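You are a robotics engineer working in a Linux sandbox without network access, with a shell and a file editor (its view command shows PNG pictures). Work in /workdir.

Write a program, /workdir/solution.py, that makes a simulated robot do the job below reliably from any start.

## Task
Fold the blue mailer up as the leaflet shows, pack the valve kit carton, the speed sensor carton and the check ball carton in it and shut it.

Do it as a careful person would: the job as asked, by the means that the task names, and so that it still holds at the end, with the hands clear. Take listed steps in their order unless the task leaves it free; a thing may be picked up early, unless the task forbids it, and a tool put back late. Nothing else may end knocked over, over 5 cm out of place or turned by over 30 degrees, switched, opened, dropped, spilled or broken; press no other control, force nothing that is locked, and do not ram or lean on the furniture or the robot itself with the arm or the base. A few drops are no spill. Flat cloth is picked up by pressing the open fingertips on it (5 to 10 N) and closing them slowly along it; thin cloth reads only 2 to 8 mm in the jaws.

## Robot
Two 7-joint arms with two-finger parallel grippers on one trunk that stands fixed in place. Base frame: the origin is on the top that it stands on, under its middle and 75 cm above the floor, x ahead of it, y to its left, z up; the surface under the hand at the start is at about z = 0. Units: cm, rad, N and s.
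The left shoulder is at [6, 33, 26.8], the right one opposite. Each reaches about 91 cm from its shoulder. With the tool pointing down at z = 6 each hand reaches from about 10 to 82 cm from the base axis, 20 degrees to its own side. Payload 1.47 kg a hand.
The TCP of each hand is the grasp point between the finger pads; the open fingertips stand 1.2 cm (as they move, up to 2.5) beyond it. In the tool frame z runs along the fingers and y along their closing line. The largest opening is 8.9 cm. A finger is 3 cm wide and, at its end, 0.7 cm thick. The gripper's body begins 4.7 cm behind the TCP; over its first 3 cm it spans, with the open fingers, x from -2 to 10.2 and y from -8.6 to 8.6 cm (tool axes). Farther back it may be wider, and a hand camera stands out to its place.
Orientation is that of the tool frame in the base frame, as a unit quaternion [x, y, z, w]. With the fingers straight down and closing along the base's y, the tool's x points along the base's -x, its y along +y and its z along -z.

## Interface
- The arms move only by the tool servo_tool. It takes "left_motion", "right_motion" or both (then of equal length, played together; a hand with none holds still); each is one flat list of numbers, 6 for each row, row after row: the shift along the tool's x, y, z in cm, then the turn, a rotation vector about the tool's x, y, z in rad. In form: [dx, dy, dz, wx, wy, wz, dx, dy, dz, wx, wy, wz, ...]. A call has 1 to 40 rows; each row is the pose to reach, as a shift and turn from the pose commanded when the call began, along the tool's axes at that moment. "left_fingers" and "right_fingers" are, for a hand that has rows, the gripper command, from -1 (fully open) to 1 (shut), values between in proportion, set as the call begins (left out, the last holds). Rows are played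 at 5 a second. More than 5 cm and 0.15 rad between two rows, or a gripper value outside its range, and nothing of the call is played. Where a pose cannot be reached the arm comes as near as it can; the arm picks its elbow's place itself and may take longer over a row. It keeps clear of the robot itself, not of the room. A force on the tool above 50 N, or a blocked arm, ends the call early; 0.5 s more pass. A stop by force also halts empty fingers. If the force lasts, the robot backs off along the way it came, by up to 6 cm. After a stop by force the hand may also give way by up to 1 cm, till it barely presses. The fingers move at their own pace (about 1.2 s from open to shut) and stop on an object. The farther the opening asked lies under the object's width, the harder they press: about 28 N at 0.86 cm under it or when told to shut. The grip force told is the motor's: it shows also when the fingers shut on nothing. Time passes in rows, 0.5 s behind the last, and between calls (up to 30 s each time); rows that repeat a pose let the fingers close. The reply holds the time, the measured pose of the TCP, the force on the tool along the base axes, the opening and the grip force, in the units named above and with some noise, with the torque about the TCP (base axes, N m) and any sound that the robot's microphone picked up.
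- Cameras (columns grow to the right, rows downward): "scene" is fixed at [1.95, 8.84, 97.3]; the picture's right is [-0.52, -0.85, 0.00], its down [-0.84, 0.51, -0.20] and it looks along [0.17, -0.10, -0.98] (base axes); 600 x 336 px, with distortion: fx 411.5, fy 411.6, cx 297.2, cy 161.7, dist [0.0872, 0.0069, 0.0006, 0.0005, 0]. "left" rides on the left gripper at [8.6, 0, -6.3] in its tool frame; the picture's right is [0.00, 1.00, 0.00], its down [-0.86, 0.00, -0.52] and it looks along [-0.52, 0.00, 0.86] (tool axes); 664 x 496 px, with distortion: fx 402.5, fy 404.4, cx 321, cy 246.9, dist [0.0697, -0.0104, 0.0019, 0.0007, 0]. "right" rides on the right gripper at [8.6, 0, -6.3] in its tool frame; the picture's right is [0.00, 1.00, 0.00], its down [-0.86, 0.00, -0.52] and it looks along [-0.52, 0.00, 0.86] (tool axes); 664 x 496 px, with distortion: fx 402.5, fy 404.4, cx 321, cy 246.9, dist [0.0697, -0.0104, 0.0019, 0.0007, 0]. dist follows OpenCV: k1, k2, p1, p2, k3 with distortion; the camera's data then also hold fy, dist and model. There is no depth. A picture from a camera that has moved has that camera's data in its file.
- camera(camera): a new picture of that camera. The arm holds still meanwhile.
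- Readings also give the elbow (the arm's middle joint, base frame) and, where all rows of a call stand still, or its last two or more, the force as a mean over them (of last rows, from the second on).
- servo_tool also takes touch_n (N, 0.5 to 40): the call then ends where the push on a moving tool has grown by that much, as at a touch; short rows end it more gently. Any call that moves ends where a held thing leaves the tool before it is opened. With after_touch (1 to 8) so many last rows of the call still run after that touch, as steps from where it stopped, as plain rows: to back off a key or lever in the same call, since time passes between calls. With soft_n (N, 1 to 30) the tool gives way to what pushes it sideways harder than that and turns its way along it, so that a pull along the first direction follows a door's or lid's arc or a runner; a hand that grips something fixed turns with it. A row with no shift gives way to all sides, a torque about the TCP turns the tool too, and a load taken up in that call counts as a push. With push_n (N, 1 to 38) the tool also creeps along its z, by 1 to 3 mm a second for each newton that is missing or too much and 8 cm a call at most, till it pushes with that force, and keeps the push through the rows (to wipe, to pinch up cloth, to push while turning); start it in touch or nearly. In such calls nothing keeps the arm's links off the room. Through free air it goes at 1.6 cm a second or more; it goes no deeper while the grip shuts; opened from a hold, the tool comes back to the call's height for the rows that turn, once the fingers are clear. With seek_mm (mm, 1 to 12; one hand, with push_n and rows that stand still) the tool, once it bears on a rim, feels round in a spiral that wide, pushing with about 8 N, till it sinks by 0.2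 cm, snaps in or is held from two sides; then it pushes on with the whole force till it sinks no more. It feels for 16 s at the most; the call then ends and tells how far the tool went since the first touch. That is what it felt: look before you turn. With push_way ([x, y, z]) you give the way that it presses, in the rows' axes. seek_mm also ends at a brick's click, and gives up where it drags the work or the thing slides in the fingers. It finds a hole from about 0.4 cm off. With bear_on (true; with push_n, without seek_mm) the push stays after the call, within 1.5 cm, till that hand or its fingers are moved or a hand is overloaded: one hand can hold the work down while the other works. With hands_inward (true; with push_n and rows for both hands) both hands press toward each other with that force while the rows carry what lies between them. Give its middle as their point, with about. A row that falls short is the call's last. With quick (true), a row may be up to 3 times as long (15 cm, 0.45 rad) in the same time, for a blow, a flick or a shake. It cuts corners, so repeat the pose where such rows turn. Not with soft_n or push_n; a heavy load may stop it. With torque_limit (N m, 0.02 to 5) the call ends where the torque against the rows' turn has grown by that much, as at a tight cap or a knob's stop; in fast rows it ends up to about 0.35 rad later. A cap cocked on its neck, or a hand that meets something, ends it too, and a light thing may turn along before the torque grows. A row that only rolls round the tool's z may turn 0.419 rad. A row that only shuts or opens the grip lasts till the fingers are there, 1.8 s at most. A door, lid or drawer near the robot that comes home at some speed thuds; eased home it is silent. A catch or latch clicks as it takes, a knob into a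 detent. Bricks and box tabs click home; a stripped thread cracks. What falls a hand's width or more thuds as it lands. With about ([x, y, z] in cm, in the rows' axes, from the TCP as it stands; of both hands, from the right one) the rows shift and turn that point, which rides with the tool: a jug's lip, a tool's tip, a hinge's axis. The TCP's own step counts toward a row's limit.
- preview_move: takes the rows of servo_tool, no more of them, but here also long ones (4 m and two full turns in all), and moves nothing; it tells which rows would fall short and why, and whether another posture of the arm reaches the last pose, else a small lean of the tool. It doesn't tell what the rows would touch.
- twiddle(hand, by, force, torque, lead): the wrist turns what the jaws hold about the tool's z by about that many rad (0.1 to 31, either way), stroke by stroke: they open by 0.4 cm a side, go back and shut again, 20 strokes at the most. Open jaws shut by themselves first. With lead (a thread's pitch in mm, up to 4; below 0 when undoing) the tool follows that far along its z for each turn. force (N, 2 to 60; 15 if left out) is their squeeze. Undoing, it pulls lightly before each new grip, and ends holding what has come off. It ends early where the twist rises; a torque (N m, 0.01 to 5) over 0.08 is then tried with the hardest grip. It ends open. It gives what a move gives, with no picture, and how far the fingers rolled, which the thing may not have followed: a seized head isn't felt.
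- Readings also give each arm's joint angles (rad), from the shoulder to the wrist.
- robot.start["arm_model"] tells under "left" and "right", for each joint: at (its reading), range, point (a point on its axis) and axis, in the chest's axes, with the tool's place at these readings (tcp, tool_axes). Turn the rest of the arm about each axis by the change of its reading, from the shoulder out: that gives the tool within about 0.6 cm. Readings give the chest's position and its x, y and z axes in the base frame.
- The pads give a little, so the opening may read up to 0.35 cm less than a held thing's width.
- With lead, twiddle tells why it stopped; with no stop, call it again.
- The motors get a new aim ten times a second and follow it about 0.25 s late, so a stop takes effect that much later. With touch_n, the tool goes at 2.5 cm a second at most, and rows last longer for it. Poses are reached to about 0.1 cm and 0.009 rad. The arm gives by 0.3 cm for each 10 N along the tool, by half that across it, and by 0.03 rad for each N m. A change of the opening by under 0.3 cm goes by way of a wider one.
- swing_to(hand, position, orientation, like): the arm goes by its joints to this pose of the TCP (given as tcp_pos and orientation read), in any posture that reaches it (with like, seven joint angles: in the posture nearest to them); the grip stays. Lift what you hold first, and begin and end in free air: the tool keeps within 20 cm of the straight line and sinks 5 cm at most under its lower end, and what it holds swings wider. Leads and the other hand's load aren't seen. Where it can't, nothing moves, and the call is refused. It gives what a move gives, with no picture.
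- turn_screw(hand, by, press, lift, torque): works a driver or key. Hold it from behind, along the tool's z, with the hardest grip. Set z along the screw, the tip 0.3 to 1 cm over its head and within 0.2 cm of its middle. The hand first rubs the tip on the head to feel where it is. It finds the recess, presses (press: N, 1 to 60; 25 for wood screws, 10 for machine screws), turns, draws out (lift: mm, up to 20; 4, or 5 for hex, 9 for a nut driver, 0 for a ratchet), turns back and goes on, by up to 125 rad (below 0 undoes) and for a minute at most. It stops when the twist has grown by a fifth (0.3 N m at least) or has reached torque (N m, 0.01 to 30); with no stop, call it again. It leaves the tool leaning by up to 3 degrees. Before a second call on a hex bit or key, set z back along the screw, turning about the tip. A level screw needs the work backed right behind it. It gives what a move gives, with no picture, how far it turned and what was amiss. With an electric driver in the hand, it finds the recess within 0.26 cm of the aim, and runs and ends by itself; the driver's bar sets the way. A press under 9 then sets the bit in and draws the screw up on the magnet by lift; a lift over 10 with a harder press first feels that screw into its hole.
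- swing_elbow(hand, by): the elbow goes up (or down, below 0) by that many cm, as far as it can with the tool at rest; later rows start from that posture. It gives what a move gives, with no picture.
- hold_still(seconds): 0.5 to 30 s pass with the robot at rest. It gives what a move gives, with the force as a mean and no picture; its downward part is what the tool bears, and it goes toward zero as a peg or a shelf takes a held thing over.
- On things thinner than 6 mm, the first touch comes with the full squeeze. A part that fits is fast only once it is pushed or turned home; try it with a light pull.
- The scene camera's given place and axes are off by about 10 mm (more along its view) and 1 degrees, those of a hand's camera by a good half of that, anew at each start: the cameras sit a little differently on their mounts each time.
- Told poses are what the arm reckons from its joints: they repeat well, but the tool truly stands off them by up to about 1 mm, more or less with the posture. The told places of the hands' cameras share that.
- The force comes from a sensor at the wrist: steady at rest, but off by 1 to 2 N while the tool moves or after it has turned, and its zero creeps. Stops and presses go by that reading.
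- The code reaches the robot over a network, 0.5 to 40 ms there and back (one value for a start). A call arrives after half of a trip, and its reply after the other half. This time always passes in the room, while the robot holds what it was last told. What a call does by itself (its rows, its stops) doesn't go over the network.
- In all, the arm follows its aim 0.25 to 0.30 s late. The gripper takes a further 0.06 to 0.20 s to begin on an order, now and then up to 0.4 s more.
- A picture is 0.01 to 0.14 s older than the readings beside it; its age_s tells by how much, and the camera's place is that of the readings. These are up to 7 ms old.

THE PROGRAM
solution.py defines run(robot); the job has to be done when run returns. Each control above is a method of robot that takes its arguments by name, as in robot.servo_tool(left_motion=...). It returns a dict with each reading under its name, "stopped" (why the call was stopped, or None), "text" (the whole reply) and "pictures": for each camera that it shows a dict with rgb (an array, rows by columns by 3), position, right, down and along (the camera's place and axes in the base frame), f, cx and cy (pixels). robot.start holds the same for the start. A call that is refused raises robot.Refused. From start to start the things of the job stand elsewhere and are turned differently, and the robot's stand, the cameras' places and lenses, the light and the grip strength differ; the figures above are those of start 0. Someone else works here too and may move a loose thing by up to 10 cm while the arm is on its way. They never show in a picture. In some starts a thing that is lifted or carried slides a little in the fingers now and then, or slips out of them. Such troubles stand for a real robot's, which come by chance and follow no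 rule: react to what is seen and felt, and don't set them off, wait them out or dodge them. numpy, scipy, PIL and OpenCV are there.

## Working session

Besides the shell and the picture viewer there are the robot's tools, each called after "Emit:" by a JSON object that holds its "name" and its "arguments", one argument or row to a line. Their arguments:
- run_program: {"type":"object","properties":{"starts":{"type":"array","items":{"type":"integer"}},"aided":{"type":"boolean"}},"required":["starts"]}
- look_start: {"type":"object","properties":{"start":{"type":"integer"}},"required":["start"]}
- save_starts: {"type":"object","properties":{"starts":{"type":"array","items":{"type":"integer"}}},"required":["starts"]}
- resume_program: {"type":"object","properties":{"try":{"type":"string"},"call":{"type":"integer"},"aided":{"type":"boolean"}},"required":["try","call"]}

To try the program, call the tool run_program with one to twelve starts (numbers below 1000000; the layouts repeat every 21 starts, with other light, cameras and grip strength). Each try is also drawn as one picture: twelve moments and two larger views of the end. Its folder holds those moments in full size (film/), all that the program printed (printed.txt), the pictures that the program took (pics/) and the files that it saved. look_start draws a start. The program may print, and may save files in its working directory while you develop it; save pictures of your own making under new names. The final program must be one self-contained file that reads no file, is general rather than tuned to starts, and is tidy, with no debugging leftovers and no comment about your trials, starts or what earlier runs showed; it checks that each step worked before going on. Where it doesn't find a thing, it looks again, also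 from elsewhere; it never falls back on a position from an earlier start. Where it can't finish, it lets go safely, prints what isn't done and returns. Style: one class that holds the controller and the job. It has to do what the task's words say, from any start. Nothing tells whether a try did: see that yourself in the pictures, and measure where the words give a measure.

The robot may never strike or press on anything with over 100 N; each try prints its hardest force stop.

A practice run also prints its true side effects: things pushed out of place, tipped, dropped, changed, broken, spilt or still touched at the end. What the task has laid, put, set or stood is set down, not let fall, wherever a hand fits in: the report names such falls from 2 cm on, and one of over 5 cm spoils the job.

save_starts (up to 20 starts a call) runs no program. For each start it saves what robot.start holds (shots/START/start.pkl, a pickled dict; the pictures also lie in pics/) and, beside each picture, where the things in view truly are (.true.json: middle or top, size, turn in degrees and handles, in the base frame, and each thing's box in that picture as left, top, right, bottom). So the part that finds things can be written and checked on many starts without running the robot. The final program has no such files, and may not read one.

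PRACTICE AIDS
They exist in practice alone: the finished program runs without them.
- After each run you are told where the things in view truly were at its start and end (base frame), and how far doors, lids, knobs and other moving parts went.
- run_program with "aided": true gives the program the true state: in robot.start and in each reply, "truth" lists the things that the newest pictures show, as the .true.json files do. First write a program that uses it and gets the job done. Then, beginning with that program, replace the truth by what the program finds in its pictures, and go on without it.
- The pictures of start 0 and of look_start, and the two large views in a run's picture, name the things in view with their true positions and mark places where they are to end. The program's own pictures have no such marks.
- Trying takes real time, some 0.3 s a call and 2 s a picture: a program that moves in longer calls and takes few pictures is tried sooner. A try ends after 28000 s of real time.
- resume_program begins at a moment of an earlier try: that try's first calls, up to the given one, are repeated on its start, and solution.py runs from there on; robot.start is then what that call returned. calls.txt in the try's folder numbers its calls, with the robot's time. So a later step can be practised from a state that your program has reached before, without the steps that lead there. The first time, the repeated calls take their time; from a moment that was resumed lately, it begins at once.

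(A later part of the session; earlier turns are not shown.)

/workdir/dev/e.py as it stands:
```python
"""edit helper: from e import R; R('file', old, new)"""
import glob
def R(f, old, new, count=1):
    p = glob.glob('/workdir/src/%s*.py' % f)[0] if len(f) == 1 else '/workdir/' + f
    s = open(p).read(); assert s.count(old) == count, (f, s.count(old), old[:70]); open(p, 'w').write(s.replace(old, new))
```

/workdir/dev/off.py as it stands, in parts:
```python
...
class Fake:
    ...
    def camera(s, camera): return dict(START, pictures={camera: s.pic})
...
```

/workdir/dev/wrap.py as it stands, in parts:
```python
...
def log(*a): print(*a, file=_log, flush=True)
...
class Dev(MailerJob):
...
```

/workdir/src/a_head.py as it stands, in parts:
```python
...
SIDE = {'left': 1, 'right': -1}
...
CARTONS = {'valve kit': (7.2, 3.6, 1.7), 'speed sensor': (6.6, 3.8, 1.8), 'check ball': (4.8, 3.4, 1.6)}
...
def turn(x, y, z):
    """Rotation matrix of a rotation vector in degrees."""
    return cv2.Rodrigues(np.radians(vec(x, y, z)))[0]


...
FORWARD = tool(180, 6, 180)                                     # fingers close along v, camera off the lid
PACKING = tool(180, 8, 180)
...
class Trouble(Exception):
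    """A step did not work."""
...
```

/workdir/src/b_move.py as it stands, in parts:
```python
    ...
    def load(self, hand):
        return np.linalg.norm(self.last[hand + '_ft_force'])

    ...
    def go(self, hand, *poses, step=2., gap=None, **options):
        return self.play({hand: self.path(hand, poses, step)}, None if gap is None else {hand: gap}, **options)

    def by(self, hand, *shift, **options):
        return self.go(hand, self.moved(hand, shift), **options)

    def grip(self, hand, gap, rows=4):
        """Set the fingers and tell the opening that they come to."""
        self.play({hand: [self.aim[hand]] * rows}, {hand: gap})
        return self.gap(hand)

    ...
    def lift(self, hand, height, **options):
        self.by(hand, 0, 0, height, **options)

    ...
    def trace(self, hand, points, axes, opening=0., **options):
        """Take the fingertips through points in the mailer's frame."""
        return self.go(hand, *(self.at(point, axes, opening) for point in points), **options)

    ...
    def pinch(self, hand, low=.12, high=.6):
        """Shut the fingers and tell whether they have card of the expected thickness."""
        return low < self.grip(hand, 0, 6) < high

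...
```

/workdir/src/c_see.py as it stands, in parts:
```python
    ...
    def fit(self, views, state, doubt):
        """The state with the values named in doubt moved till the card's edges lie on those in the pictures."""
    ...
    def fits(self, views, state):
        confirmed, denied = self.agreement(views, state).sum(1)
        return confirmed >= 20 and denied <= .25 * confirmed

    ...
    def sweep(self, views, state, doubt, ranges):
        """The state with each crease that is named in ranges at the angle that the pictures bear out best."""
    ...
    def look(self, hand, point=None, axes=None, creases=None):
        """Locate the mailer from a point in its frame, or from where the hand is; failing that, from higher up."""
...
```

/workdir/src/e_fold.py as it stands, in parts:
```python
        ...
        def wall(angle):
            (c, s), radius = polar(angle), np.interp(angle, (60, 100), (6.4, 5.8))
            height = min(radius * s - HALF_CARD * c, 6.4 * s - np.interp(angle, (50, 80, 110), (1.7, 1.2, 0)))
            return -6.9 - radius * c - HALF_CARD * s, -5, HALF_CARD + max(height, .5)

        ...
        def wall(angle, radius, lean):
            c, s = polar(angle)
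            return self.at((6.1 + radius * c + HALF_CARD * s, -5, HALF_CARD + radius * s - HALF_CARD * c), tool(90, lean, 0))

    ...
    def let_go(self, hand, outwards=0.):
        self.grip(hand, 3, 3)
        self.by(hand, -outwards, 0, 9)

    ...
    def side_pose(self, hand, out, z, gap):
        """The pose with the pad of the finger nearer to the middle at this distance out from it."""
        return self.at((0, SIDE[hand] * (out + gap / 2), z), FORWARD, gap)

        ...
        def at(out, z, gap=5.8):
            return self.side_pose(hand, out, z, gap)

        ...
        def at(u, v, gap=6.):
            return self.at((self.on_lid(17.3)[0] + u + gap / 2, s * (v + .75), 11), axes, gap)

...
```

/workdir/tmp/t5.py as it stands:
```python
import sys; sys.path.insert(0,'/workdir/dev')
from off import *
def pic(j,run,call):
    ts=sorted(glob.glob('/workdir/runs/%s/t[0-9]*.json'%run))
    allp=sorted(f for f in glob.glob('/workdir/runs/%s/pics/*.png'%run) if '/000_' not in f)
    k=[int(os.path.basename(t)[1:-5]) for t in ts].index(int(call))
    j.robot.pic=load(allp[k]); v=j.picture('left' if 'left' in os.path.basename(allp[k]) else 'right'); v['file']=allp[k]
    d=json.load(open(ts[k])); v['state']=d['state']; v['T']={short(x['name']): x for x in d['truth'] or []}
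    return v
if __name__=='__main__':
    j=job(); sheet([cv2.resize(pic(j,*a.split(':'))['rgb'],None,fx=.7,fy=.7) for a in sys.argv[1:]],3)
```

```bash
cd /workdir && dev/c 071 54 13 170; dev/c 071 54 14 170
```

```text
===== 13 fold the wings and the flap call 292 t 629.4 15:27:53
 293 travel_both l [-0.11 19.95 18.19] F [1 0 -1] g 0.0 
 293 travel_both r [0.27 -20.21 17.96] F [-4 -3 1] g 4.19 
 294 travel_both l [-0.11 19.95 18.19] F [1 0 -1] g 0.0 
 294 travel_both r [0.08 -20.02 18.09] F [-3 -2 1] g 4.19 
 295 look r [-2.96 -13.01 15.02] F [-3 -2 1] g 4.19 
* 296 locate OK [84 2] [24.98 0.03 0.22] err [0.08 0.08] front 87/86, back 86/85?, lid -2/0?, flap 5/4?, Lfe 90/89?, Lbe 90/89?, Louter 90/90?, Lstrip 82/81?, Linner 98/9
 297 trace r [-5.7 -6.39 7.66] F [-3 -2 1] g 4.52 
 298 trace r [-5.45 -6.36 2.6] F [0 0 0] g 4.52 
 299 grip r [-5.39 -6.33 2.52] F [1 1 1] g 0.29 
 300 trace l [-2.14 16.86 20.29] F [1 0 -1] g 0.0 
 ~ ([24.9, -0.1, 0.2], -89.0) front 89, back 85, Rwing -0, lid 0, Lwing -0
 302 look l [-1.98 13.06 20.01] F [1 0 -1] g 0.0 
* 303 locate OK [74 4] [25.02 -0.12 0.9] err [0.14 -0.06] front 90/89, back 86/85?, lid -1/0?, flap 6, Lfe 90/90?, Lbe 90?, Louter 90, Lstrip 82?, Linner 98?, Rfe 90/90?,
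 304 trace l [6.01 22.06 16.14] F [1 0 -1] g 5.96 
 ~ ([24.9, -0.1, 0.2], -89.0) front 89, back 85, Lwing -0, Rwing -0, lid 0
 306 fold_wing l [11.51 12.1 10.83] F [2 0 -1] g 5.96 
 ~ ([24.9, -0.1, 0.2], -89.0) Lwing -0, front 89, back 85, Rwing -0
 308 fold_wing l [5.02 9.15 10.83] F [4 2 -2] g 5.99 
 ~ ([24.9, -0.2, 0.3], -90.0) Lwing 81, front 90
 310 fold_wing l [5.04 5.72 10.95] F [2 2 -1] g 5.96 
 ~ ([24.9, -0.2, 0.2], -90.0) Lwing 133, front 90, lid -0
 312 fold_wing l [4.87 5.66 11.01] F [5 3 -1] g 0.72 
 ~ ([24.7, -0.1, 0.2], -89.0) Lwing 172, front 90, lid -1
 314 grip r [-5.56 -6.15 2.47] F [0 0 0] g 3.01 
 315 let_go r [-5.5 -6.16 11.54] F [0 0 0] g 3.01 
 316 trace r [-3 -17.11 13.95] F [0 0 0] g 3.01 
 ~ ([24.5, -0.3, 0.2], -88.0) Lwing 172, lid -1, flap 4, Rwing -0, back 90
 318 grip l [4.65 5.9 11.12] F [2 0 -1] g 5.99 
 319 leave_wing l [-0.03 21.05 17.22] F [1 0 -1] g 5.99 
 320 look l [-3.1 13.06 15.29] F [1 0 -1] g 5.99 
* 321 locate OK [42 2] [25.29 -0.77 0.25] err [0.24 -0.22] front 90?, back 90?, flap 6?, Lfe 90/90?, Lbe 90?, Lwing 101/101, Louter 90/90, Lstrip 82/81?, Linner 98/98?, R
 322 trace l [-5.89 6.27 7.73] F [1 0 -1] g 4.48 
 323 trace l [-5.69 6.23 2.71] F [0 0 0] g 4.48 
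 324 grip l [-5.69 6.22 2.62] F [0 0 0] g 0.29 
 325 trace r [-1.9 -17.03 20.12] F [0 0 0] g 0.0 
 ~ ([24.9, -0.5, 0.2], -90.0) front 90, Lwing 101, back 90, lid -1, Rwing -0
 327 look r [-1.87 -13.04 19.98] F [0 0 0] g 0.0 
* 328 locate OK [94 2] [25.04 -0.44 -0.26] err [0.15 0.06] front 91/90, back 90/90?, lid -1/-1?, flap 6/4, Lfe 90?, Lbe 90/90?, Lwing 101/101?, Louter 90/90?, Lstrip 82/8
 329 trace r [6.09 -22.08 16.27] F [0 1 0] g 5.96 
 ~ ([25.0, -0.5, 0.2], -90.0) front 90, Lwing 101, back 90, Rwing -0, lid -1
 331 fold_wing r [10.77 -12.14 10.96] F [2 3 0] g 5.96 
 ~ ([24.9, -0.5, 0.2], -90.0) front 91, Rwing -0, Lwing 101, back 90, lid -1
 333 fold_wing r [5.16 -9.25 10.93] F [3 1 -1] g 5.96 
 ~ ([24.9, -0.5, 0.2], -90.0) Rwing 84, front 91, Lwing 101, lid 3
 335 fold_wing r [5.21 -5.78 10.95] F [1 2 0] g 5.96 
 ~ ([25.0, -0.4, 0.2], -89.0) Rwing 136, front 91, lid -0, flap 4
 337 fold_wing r [4.93 -5.67 11.02] F [3 1 0] g 0.76 
 ~ ([24.8, -0.5, 0.2], -90.0) Rwing 172, front 91, lid 0, flap 4
 339 grip l [-5.44 5.8 2.57] F [0 0 0] g 3.01 
 340 let_go l [-5.4 5.97 11.54] F [0 0 0] g 3.01 
 341 trace l [10.69 0.08 20.56] F [0 0 0] g 4.61 
 ~ ([24.7, -0.4, 0.2], -91.0) Rwing 172, flap 4, lid -0, back 90, Lwing 101, front 91
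 343 trace l [3.61 -0.01 16.38] F [0 1 4] g 4.68 
 ~ ([24.7, -0.4, 0.2], -91.0) Rwing 172, flap 96, lid 0, Lwing 101, back 90, front 91
 345 grip r [4.82 -5.93 11.19] F [1 3 0] g 6.05 
 346 leave_wing r [0.09 -21.07 17.36] F [0 0 0] g 6.05 
 347 look r [0.07 -22.1 19.31] F [0 0 0] g 6.05 
* 348 locate OK [80 2] [24.81 -0.22 -1.62] err [0.13 0.15] front 91/91, back 90/90?, lid 5/5?, flap 100/98?, Lfe 90?, Lbe 90?, Lwing 101/101?, Louter 90/90?, Lstrip 82/81
===== 14 shut the lid call 348 t 712.4 15:30:25
 349 shut_lid r [0.05 -14.07 13.95] F [0 1 0] g 6.05 
 ~ ([24.7, -0.4, 0.2], -91.0) flap 98, lid 5, Rwing 103, Lwing 101, back 90
 351 trace r [0.07 -10.41 8] F [1 1 0] g 6.05 
 352 hold_down r [0.03 -10.4 6.33] F [0 0 1] g 6.05 STOP13 TOUCH
 353 push r [0.12 -10.31 6.25] F [-4 -3 16] g 6.19 
 354 shut_lid l [-0.96 -0.09 12.43] F [-1 0 5] g 4.72 
 ~ ([24.7, -0.4, 0.2], -91.0) flap 100, Rwing 103, lid 34, Lwing 101, front 90, back 90
 356 shut_lid l [-1.12 -0.04 10.81] F [-1 -1 3] g 5.76 
 ~ ([24.8, -0.4, 0.2], -91.0) flap 104, Rwing 103, lid 41, Lwing 101, front 90, back 90
 358 shut_lid l [-1.02 -0.07 10.22] F [-1 1 4] g 5.83 
 ~ ([24.8, -0.4, 0.2], -91.0) flap 109, Rwing 103, lid 44, Lwing 101, front 90, back 90
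 360 shut_lid l [-1.79 -0.09 8.01] F [-1 -2 3] g 5.83 
 ~ ([24.8, -0.4, 0.2], -91.0) flap 110, Rwing 103, lid 62, front 90, Lwing 101, back 90
 362 shut_lid l [-2.59 -0.06 7.75] F [5 5 10] g 5.89 ERR 0.4/0 
 ~ ([24.8, -0.4, 0.2], -91.0) lid 79, Rwing 103, flap 100, front 90, Lwing 101, back 91
 364 lift l [-2.43 -0.18 7.5] F [-2 0 5] g 5.89 STOP6 TOUCH 
 ~ ([24.8, -0.4, 0.2], -91.0) lid 79, Rwing 104, flap 100, front 90, Lwing 101, back 91
 366 shut_lid l [-2.43 -0.2 9.02] F [0 0 0] g 5.27 STOP3 LEFT
 367 shut_lid l [-2.51 1.95 19.41] F [0 0 0] g 5.69 
 ~ ([24.8, -0.4, 0.2], -91.0) Rwing 103, lid 78, flap 100, back 91, front 90, Lwing 101
 ~ ([24.8, -0.4, 0.2], -91.0) Rwing 103, lid 78, flap 100, back 91, front 90, Lwing 101
 370 shut_lid r [0 -10.78 7.76] F [0 0 0] g 5.99 STOP3 LEFT
 371 shut_lid r [-0.01 -21.97 17.28] F [0 0 0] g 5.99 
 ~ ([24.8, -0.4, 0.2], -91.0) lid 78, flap 100, Lwing 101, front 90, Rwing 103, back 91
 ~ ([24.8, -0.4, 0.2], -91.0) lid 78, flap 100, Lwing 101, front 90, Rwing 103, back 91
 374 look l [-3.08 10.98 21.25] F [0 0 0] g 5.69 
* 375 locate OK [111 4] [24.83 -0.39 -1.05] err [0.08 -0.04] front 91?, back 92?, lid 87/78, flap 94/100, Lfe 90/90?, Lbe 90?, Lwing 101/101?, Louter 90/90, Lstrip 82/81?
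 376 grip l [-2.99 11.18 21.46] F [0 0 0] g 6.68 
 377 lift l [-3 11.19 26.06] F [0 0 0] g 6.68 
 378 grip r [-0.26 -21.79 17.54] F [0 -1 0] g 7.0 
 379 lift r [-0.24 -21.78 26.19] F [0 -1 0] g 7.0 
end 745.6 15:31:21
```

```bash
cd /workdir && cat > tmp/ed1.py <<'E'
from e import R
R('b', """        known = not (stop or pushed or free and (hand in self.strained or np.linalg.norm(point - row[0]) > .25))
""", """        missed = np.linalg.norm(point - row[0]) > .25 and any(row[0] != self.aim[hand][0])
        known = not (stop or pushed or free and (hand in self.strained or missed))
""")
R('e', """        for _ in range(3):
            self.trace('left', [(3, 10, 25), (20.3""", """        for tries_left in (2, 1, 0):
            self.trace('left', [(3, 10, 25), (20.3""")
R('e', """            if self.state['back'] > 72:
""", """            if self.state['back'] > 72 and (self.state['lid'] < 8 or not tries_left):
""")
R('e', """        self.grip('left', 2.5, 3)
        self.pinch('left')
""", """        self.grip('left', 2.5, 3)       # a new grip lets the mailer settle flat
        self.lift('left', .1)
        self.pinch('left')
""")
R('e', """        self.state['front'] = front
        self.trace('left', [(-1, 16, 17)]""", """        self.state['front'] = front
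        lean = 86 - (front + self.state['back']) / 2
        self.trace('left', [(-1, 16, 17)]""")
R('e', """FORWARD, {'front': (60, 92), 'back': (60, 92)})""", """FORWARD)""")
R('e', """        lean = 86 - (self.state['front'] + self.state['back']) / 2
""", "")
R('e', """    def fold_second_side(self):
        \"\"\"The left side, with the right hand holding the finished wall.\"\"\"
        self.go('right', self.side_pose('right', 7, 9, 4), gap=4)
        self.go('right', self.side_pose('right', 7, 3, 4))
        if not self.pinch('right', .7, 1.25):
            raise Trouble('the right side wall could not be gripped')
""", """    def take_side_wall(self, hand, height):
        \"\"\"Pinch a finished side wall, to hold and move the mailer by.\"\"\"
        for _ in range(3):
            self.go(hand, self.side_pose(hand, 7, 9, 4), gap=4)
            if not self.go(hand, self.side_pose(hand, 7, height, 4), step=.5, touch_n=8) and self.pinch(hand, .7, 1.25):
                return
            self.let_go(hand)
            self.look(hand, (-2, 9 * SIDE[hand], 14), FORWARD)
        raise Trouble(f'the {hand} side wall could not be gripped')

    def fold_second_side(self):
        \"\"\"The left side, with the right hand holding the finished wall.\"\"\"
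        self.take_side_wall('right', 3)
""")
R('e', "6, 15, 6.5)", "6, 15, 5.9)")
R('c', """        state = near = self.sweep(views, self.fit(views, self.state, doubt), doubt, creases)
        if not self.fits(views, state):
""", """        near = self.fit(views, self.state, doubt)
        state = self.sweep(views, near, doubt, creases)
        if not self.fits(views, state):
            state = near
        if not self.fits(views, state):
""")
E
PYTHONPATH=dev python3 tmp/ed1.py; for s in 53 54 56 57 58 60 61 62 46; do grep -B1 "^\* [0-9]* cartons" runs/071_start$s/log.txt | grep -A1 "trace:297<pack" | grep cartons | sed "s/^/$s /" | cut -c1-200; done
```

```text
53 * 288 cartons valve [25.78  5.65] 0 m0.08 e0.3 z1.2
53 * 308 cartons valve [25.79  5.67] 0 m0.08 e0.3 z1.2 speed [25.77 -5.43] 1 m0.03 e0.4 z1.2
53 * 320 cartons valve [25.76  5.61] 1 m0.06 e0.3 z1.2 check [25.85  0.13] 1 m0.03 e0.3 z1.1 speed [25.76 -5.47] 2 m0.02 e0.4 z1.2
54 * 236 cartons valve [25.58  5.51] 1 m0.08 e0.4 z1.2
54 * 278 cartons valve [25.52  5.42] 0 m0.05 e0.3 z1.2 speed [25.64 -5.51] 1 m0.02 e0.5 z1.2
54 * 291 cartons valve [25.54  5.53] 1 m0.06 e0.4 z1.2 check [25.84  0.11] 1 m0.03 e0.3 z1.1 speed [25.65 -5.54] 2 m0.02 e0.5 z1.2
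56 * 263 cartons
56 * 283 cartons valve [25.65  5.57] 180 m0.09 e0.4 z1.2 speed [25.65 -5.59] 1 m0.02 e0.3 z1.2
56 * 296 cartons check [25.71  0.06] 1 m0.02 e0.3 z1.1 valve [25.65  5.58] 180 m0.07 e0.4 z1.2 speed [25.67 -5.6 ] 1 m0.02 e0.3 z1.2
57 * 267 cartons
57 * 318 cartons speed [25.57 -5.49] 179 m0.01 e0.1 z0.9
57 * 330 cartons check [25.42  0.02] -1 m0.02 e0.0 z0.8 speed [25.6 -5.5] 179 m0.01 e0.1 z0.9
58 * 238 cartons
58 * 257 cartons speed [25.73 -5.36] 1 m0.02 e0.2 z1.2
58 * 271 cartons check [25.85  0.21] 1 m0.02 e0.2 z1.1 speed [25.76 -5.39] 1 m0.02 e0.3 z1.2
60 * 252 cartons
60 * 272 cartons speed [25.45 -5.47] 0 m0.02 e0.4 z1.2
60 * 284 cartons check [25.36  0.09] 0 m0.02 e0.3 z1.1 speed [25.43 -5.48] 0 m0.02 e0.3 z1.2
61 * 251 cartons
61 * 271 cartons speed [25.98 -5.32] 0 m0.02 e0.4 z1.2
61 * 283 cartons check [25.75  0.21] 180 m0.03 e0.3 z1.1 speed [25.88 -5.35] -0 m0.02 e0.3 z1.2
62 * 279 cartons
62 * 319 cartons speed [25.63 -5.41] -0 m0.02 e0.2 z1.2
62 * 331 cartons speed [25.61 -5.43] 180 m0.02 e0.2 z1.2 check [25.76  0.21] 0 m0.02 e0.2 z1.1
46 * 263 cartons
46 * 283 cartons speed [25.76 -5.61] 0 m0.02 e0.3 z1.2
46 * 295 cartons check [25.78 -0.06] 180 m0.03 e0.2 z1.1 speed [25.77 -5.73] 1 m0.02 e0.3 z1.2
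```

```bash
cd /workdir && python3 tmp/t5.py 071_start56:263 071_start58:271 071_start60:284 071_start61:283 071_start62:331 071_start54:375; cat dev/off.py
```

```text
"""offline access to the program's vision on saved pictures"""
import glob, json, pickle, sys, types, os, time
import numpy as np, cv2
from PIL import Image
np.set_printoptions(precision=2, suppress=True, linewidth=220)
P = types.ModuleType('P'); exec(compile(''.join(open(f).read() for f in sorted(glob.glob('/workdir/src/*.py'))), 'prog', 'exec'), P.__dict__)
START = pickle.load(open('/workdir/shots/0/start.pkl', 'rb'))
def load(f):
    c = json.load(open(f[:-4] + '.json')); c = {k: (np.array(v) if isinstance(v, list) else v) for k, v in c.items()}
    c['rgb'] = np.array(Image.open(f).convert('RGB')); return c
class Fake:
    start = START
    def camera(s, camera): return dict(START, pictures={camera: s.pic})
def job(): return P.MailerJob(Fake())
def short(n): return n.replace('blue mailer ', '').replace('tuck ', '').replace('lid wing', 'wing').replace('wall top', 'strip').replace(' wall', '').replace(' carton', '')
def view(j, f):
    j.robot.pic = load(f); v = j.picture('left' if 'left' in os.path.basename(f) else 'right'); v['file'] = f
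    run = os.path.dirname(os.path.dirname(f)); ts = sorted(glob.glob(run + '/t[0-9]*.json')); fs = files(os.path.basename(run))
    if ts and f in fs[-len(ts):]:
        t = ts[fs[-len(ts):].index(f)]; v['call'] = int(os.path.basename(t)[1:-5])
        d = json.load(open(t)); v['T'] = {short(x['name']): x for x in d['truth'] or []}; v['state'] = d['state']
    return v
def files(run): return sorted(f for f in glob.glob('/workdir/runs/%s/pics/*.png' % run) if 'scene' not in f and '/000_' not in f)
def draw(j, v, state, scale=1.):
    im = cv2.resize(v['rgb'], None, fx=scale, fy=scale, interpolation=cv2.INTER_CUBIC)
    for p in v['edge']: im[int((p[1] + .5) * scale), int((p[0] + .5) * scale)] = (255, 255, 255)
    shown, pts, out, free = j.outline(v, state)
    for p, f in zip(j.project(v, state, j.place(state, P.RIM_PANEL[shown], pts)), free):
        cv2.circle(im, tuple(int(x) for x in (p + .5) * scale * 16 - 8), 24, (255, 0, 0) if f else (0, 255, 0), -1, cv2.LINE_AA, 4)
    cv2.putText(im, os.path.basename(v['file'])[:-4], (3, 14), 0, .5, (255, 255, 0), 1)
    return im
def sheet(ims, cols=2, f='/workdir/tmp/m.png'):
    ims = ims + [0 * ims[0]] * (-len(ims) % cols)
    Image.fromarray(np.vstack([np.hstack(ims[i:i + cols]) for i in range(0, len(ims), cols)])).save(f)
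```

View /workdir/tmp/m.png

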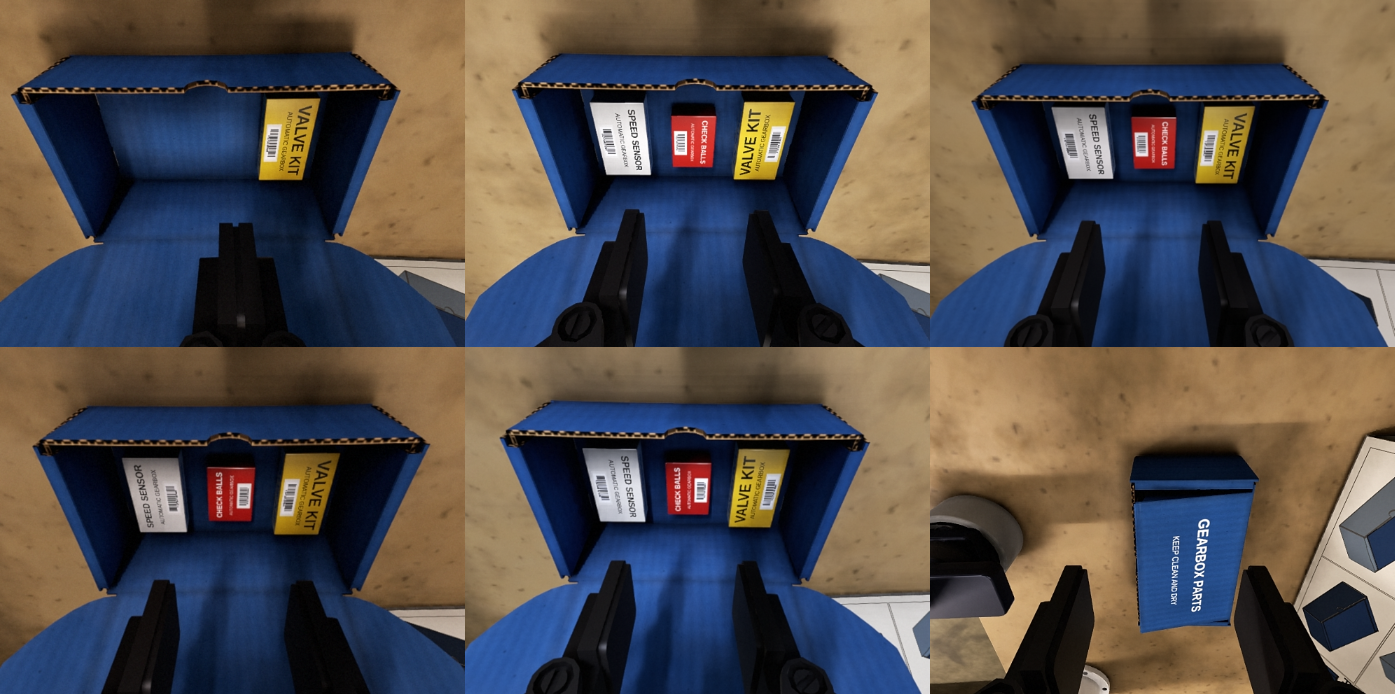

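```bash
cd /workdir && ls dev; cat > dev/x.py <<'E'
def resume(robot, f):
    j = Dev(robot); d = pickle.load(open(f, 'rb')); d.pop('n'); d.pop('aim')
    for k, v in d.items(): setattr(j, k, v)
    return j
def run(robot):
    j = resume(robot, '/workdir/runs/071_start54/step13.pkl')
    def truth():
        j.robot.camera(camera='right'); T = j.robot.T
        log('  T', T['blue mailer']['centre'], T['blue mailer']['yaw'], *[(n[:5], T[n]['centre'], T[n]['yaw']) for n in CARTONS if n in T])
    j.go('right', j.at((-2, -14, 14), PACKING), j.at((-2, 0, 13), PACKING), step=3, gap=0); truth()
    for a, b, f in ((-5.4, -3.9, 2), (-3.9, -6.5, 4), (-6.5, -4.9, 3), (5.4, 4, 6), (4, 5.1, 3)):
        axes = turn(3 * a, 0, 0) @ PACKING
        j.trace('right', [(.4, a / 2, 9), (.4, a, 3.5)], axes)
        j.lift('right', -2.2, step=.15, touch_n=f)
        j.by('right', 0, b - a, 0, step=.5)
        j.lift('right', 1.5)
        j.trace('right', [(.4, b / 2, 9)], axes); j.trace('right', [(-2, 0, 13)], PACKING); truth()
E
dev/b dev dev/x.py; sed -n 288,294p runs/071_start54/calls.txt
```

```text
b
c
e.py
full.py
g
kin.py
l
lib0.py
m.py
off.py
rect.py
s
top.py
wrap.py
x
288 624.1 s servo_tool
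289 625.1 s servo_tool
290 626.7 s servo_tool
291 626.7 s camera
292 629.4 s servo_tool
293 638.0 s servo_tool
294 639.4 s servo_tool
```

Emit:
{"name": "resume_program", "arguments": {
  "try": "071_start54",
  "call": 292,
  "aided": true
}}

```text
start 54: the program ran to its end; ended at 678 s after 37 calls; force stops 0; side effects: none; picture: runs/072_start54/film.png
truly, at the start (base frame, cm): blue mailer middle [11.0, -15.5, 0.2], turned -77.0 degrees; valve kit carton middle [27.2, 9.6, 0.9], turned 36.0 degrees; blue mailer inside top [11.4, -15.4, 0.3], turned -77.0 degrees; speed sensor carton middle [8.5, -52.0, 0.9], turned 0.0 degrees; check ball carton middle [20.6, -44.4, 0.8], turned 4.0 degrees; leaflet middle [50.5, -11.0, 13.3], turned -94.0 degrees; blue mailer tuck flap middle [35.3, -10.0, 0.2], turned to 0.0 degrees (shut 90.0, open 0.0); blue mailer left lid wing middle [25.2, -1.5, 0.2], turned to 0.0 degrees (shut 90.0, open 0.0); blue mailer lid middle [27.5, -11.8, 0.2], turned to 0.0 degrees (shut 90.0, open 0.0); blue mailer left back ear middle [16.7, -2.6, 0.2], turned to -0.0 degrees (shut 90.0, open 0.0); blue mailer back wall middle [19.3, -13.6, 0.2], turned to -0.0 degrees (shut 90.0, open 0.0)
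truly, at the end (base frame, cm): blue mailer middle [24.9, 0.0, 0.2], turned -90.0 degrees; valve kit carton middle [25.2, 6.3, 1.2], turned -4.0 degrees; blue mailer inside top [25.3, 0.0, 0.3], turned -90.0 degrees; speed sensor carton middle [25.3, -5.2, 1.2], turned -180.0 degrees; check ball carton middle [25.5, 0.2, 1.1], turned -179.0 degrees; blue mailer lid middle [31.3, 0.0, 11.7], turned to 0.3 degrees (shut 90.0, open 0.0); blue mailer tuck flap middle [31.7, 0.0, 19.7], turned to 4.4 degrees (shut 90.0, open 0.0); blue mailer front wall middle [19.3, 0.0, 3.3], turned to 86.4 degrees (shut 90.0, open 0.0); blue mailer left wall top middle [24.9, 9.0, 6.5], turned to 80.9 degrees (shut 90.0, open 0.0); blue mailer right wall top middle [25.0, -9.0, 6.5], turned to 80.9 degrees (shut 90.0, open 0.0); blue mailer left lid wing middle [31.2, 10.6, 11.7], turned to -0.2 degrees (shut 90.0, open 0.0); blue mailer right lid wing middle [31.3, -10.5, 11.7], turned to -0.0 degrees (shut 90.0, open 0.0); blue mailer back wall middle [30.6, 0.0, 3.3], turned to 85.3 degrees (shut 90.0, open 0.0); blue mailer left inner wall middle [24.9, 8.6, 3.5], turned to 98.3 degrees (shut 90.0, open 0.0); blue mailer right inner wall middle [25.0, -8.6, 3.5], turned to 98.4 degrees (shut 90.0, open 0.0); blue mailer left front ear middle [21.7, 9.0, 3.3], turned to 89.4 degrees (shut 90.0, open 0.0)
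truly, parts that move: blue mailer tuck flap turns from 90 (shut) to 0 (open) degrees: 0 at the start, 0 to 88.8 on the way, 4.4 at the end; blue mailer left lid wing turns from 90 (shut) to 0 (open) degrees: 0 at the start, -0.2 to 0.3 on the way, -0.2 at the end; blue mailer lid turns from 90 (shut) to 0 (open) degrees: 0 at the start, -0.3 to 4.3 on the way, 0.3 at the end; blue mailer left back ear turns from 90 (shut) to 0 (open) degrees: -0 at the start, -34.6 to 146.2 on the way, 89.4 at the end; blue mailer back wall turns from 90 (shut) to 0 (open) degrees: -0 at the start, -0 to 149.4 on the way, 85.3 at the end; blue mailer right front ear turns from 90 (shut) to 0 (open) degrees: 0 at the start, -27.8 to 155.7 on the way, 89.4 at the end; blue mailer front wall turns from 90 (shut) to 0 (open) degrees: -0 at the start, -0 to 147.9 on the way, 86.4 at the end; blue mailer left outer wall turns from 90 (shut) to 0 (open) degrees: 0 at the start, 0 to 90.4 on the way, 89.6 at the end
```

```bash
cd /workdir; grep -E "  T|lift|by:|go" runs/072_start54/log.txt | sed 's/was asked.*//' | cut -c1-200; cat runs/072_start54/log.txt | sed -n 1,14p | cut -c1-140
```

```text
  T [24.9, -0.1, 0.2] -90.0 ('valve', [25.2, 5.4, 1.2], 0.0) ('speed', [25.2, -5.4, 1.2], -180.0) ('check', [25.5, 0.1, 1.1], -179.0)
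  4 lift:245 r [ 0.39 -5.47  2.37] F [-0. -0.  1.] g 0.0   stopped in row 9 (right hand): TOUCH 
  6 lift:245 r [ 0.41 -3.99  3.82] F [-0. -0. -0.] g 0.0   
  T [24.9, -0.1, 0.2] -90.0 ('valve', [25.2, 5.4, 1.2], 0.0) ('speed', [25.2, -5.3, 1.2], -180.0) ('check', [25.5, 0.1, 1.1], -179.0)
  11 lift:245 r [ 0.37 -3.92  2.33] F [0. 0. 0.] g 0.0   stopped in row 10 (right hand): TOUCH 
  13 lift:245 r [ 0.37 -6.49  3.84] F [-0. -0. -0.] g 0.0   
  T [24.9, -0.1, 0.2] -90.0 ('valve', [25.2, 5.4, 1.2], 0.0) ('speed', [25.2, -5.3, 1.2], -180.0) ('check', [25.5, 0.1, 1.1], -179.0)
  18 lift:245 r [ 0.38 -6.54  2.39] F [-0. -0.  1.] g 0.0   stopped in row 10 (right hand): TOUCH 
  20 lift:245 r [ 0.39 -4.95  3.89] F [ 1.  0. -0.] g 0.0   
  T [24.9, -0.1, 0.2] -90.0 ('valve', [25.2, 5.4, 1.2], 0.0) ('speed', [25.3, -5.2, 1.2], -180.0) ('check', [25.5, 0.1, 1.1], -179.0)
  25 lift:245 r [0.36 5.41 2.27] F [-0. -0.  1.] g 0.0   stopped in row 11 (right hand): TOUCH 
  27 lift:245 r [0.45 3.92 3.76] F [-0.  0. -0.] g 0.0   
  T [24.9, 0.0, 0.2] -90.0 ('valve', [25.2, 5.4, 1.2], 0.0) ('speed', [25.3, -5.2, 1.2], -180.0) ('check', [25.5, 0.1, 1.1], -179.0)
  32 lift:245 r [0.46 4.01 2.18] F [-0. -1.  1.] g 0.0   stopped in row 12 (right hand): TOUCH 
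  34 lift:245 r [0.43 5.09 3.61] F [ 0. -0.  0.] g 0.0   
  T [24.9, 0.0, 0.2] -90.0 ('valve', [25.2, 6.3, 1.2], -4.0) ('speed', [25.3, -5.2, 1.2], -180.0) ('check', [25.5, 0.2, 1.1], -179.0)
  1  r [-1.93  0.05 12.84] F [-0. -0.  0.] g 0.0   
  T [24.9, -0.1, 0.2] -90.0 ('valve', [25.2, 5.4, 1.2], 0.0) ('speed', [25.2, -5.4, 1.2], -180.0) ('check', [25.5, 0.1, 1.1], -179.0)
  3 trace:298 r [ 0.42 -5.48  3.4 ] F [0. 0. 0.] g 0.0   
  4 lift:245 r [ 0.39 -5.47  2.37] F [-0. -0.  1.] g 0.0   stopped in row 9 (right hand): TOUCH was asked; the commanded pose now lies on th
  5  r [ 0.43 -3.93  2.36] F [-0. -0.  0.] g 0.0   
  6 lift:245 r [ 0.41 -3.99  3.82] F [-0. -0. -0.] g 0.0   
  7 trace:298 r [ 0.36 -1.94  9.01] F [-0. -0. -0.] g 0.0   
  8 trace:298 r [-1.94  0.02 12.97] F [-0. -0. -0.] g 0.0   
  T [24.9, -0.1, 0.2] -90.0 ('valve', [25.2, 5.4, 1.2], 0.0) ('speed', [25.2, -5.3, 1.2], -180.0) ('check', [25.5, 0.1, 1.1], -179.0)
  10 trace:298 r [ 0.36 -4.02  3.47] F [ 0. -0. -0.] g 0.0   
  11 lift:245 r [ 0.37 -3.92  2.33] F [0. 0. 0.] g 0.0   stopped in row 10 (right hand): TOUCH was asked; the commanded pose now lies on the
  12  r [ 0.37 -6.47  2.34] F [-0.  0. -0.] g 0.0   
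  13 lift:245 r [ 0.37 -6.49  3.84] F [-0. -0. -0.] g 0.0   
  14 trace:298 r [ 0.41 -3.33  9.01] F [-0. -0. -0.] g 0.0   
```

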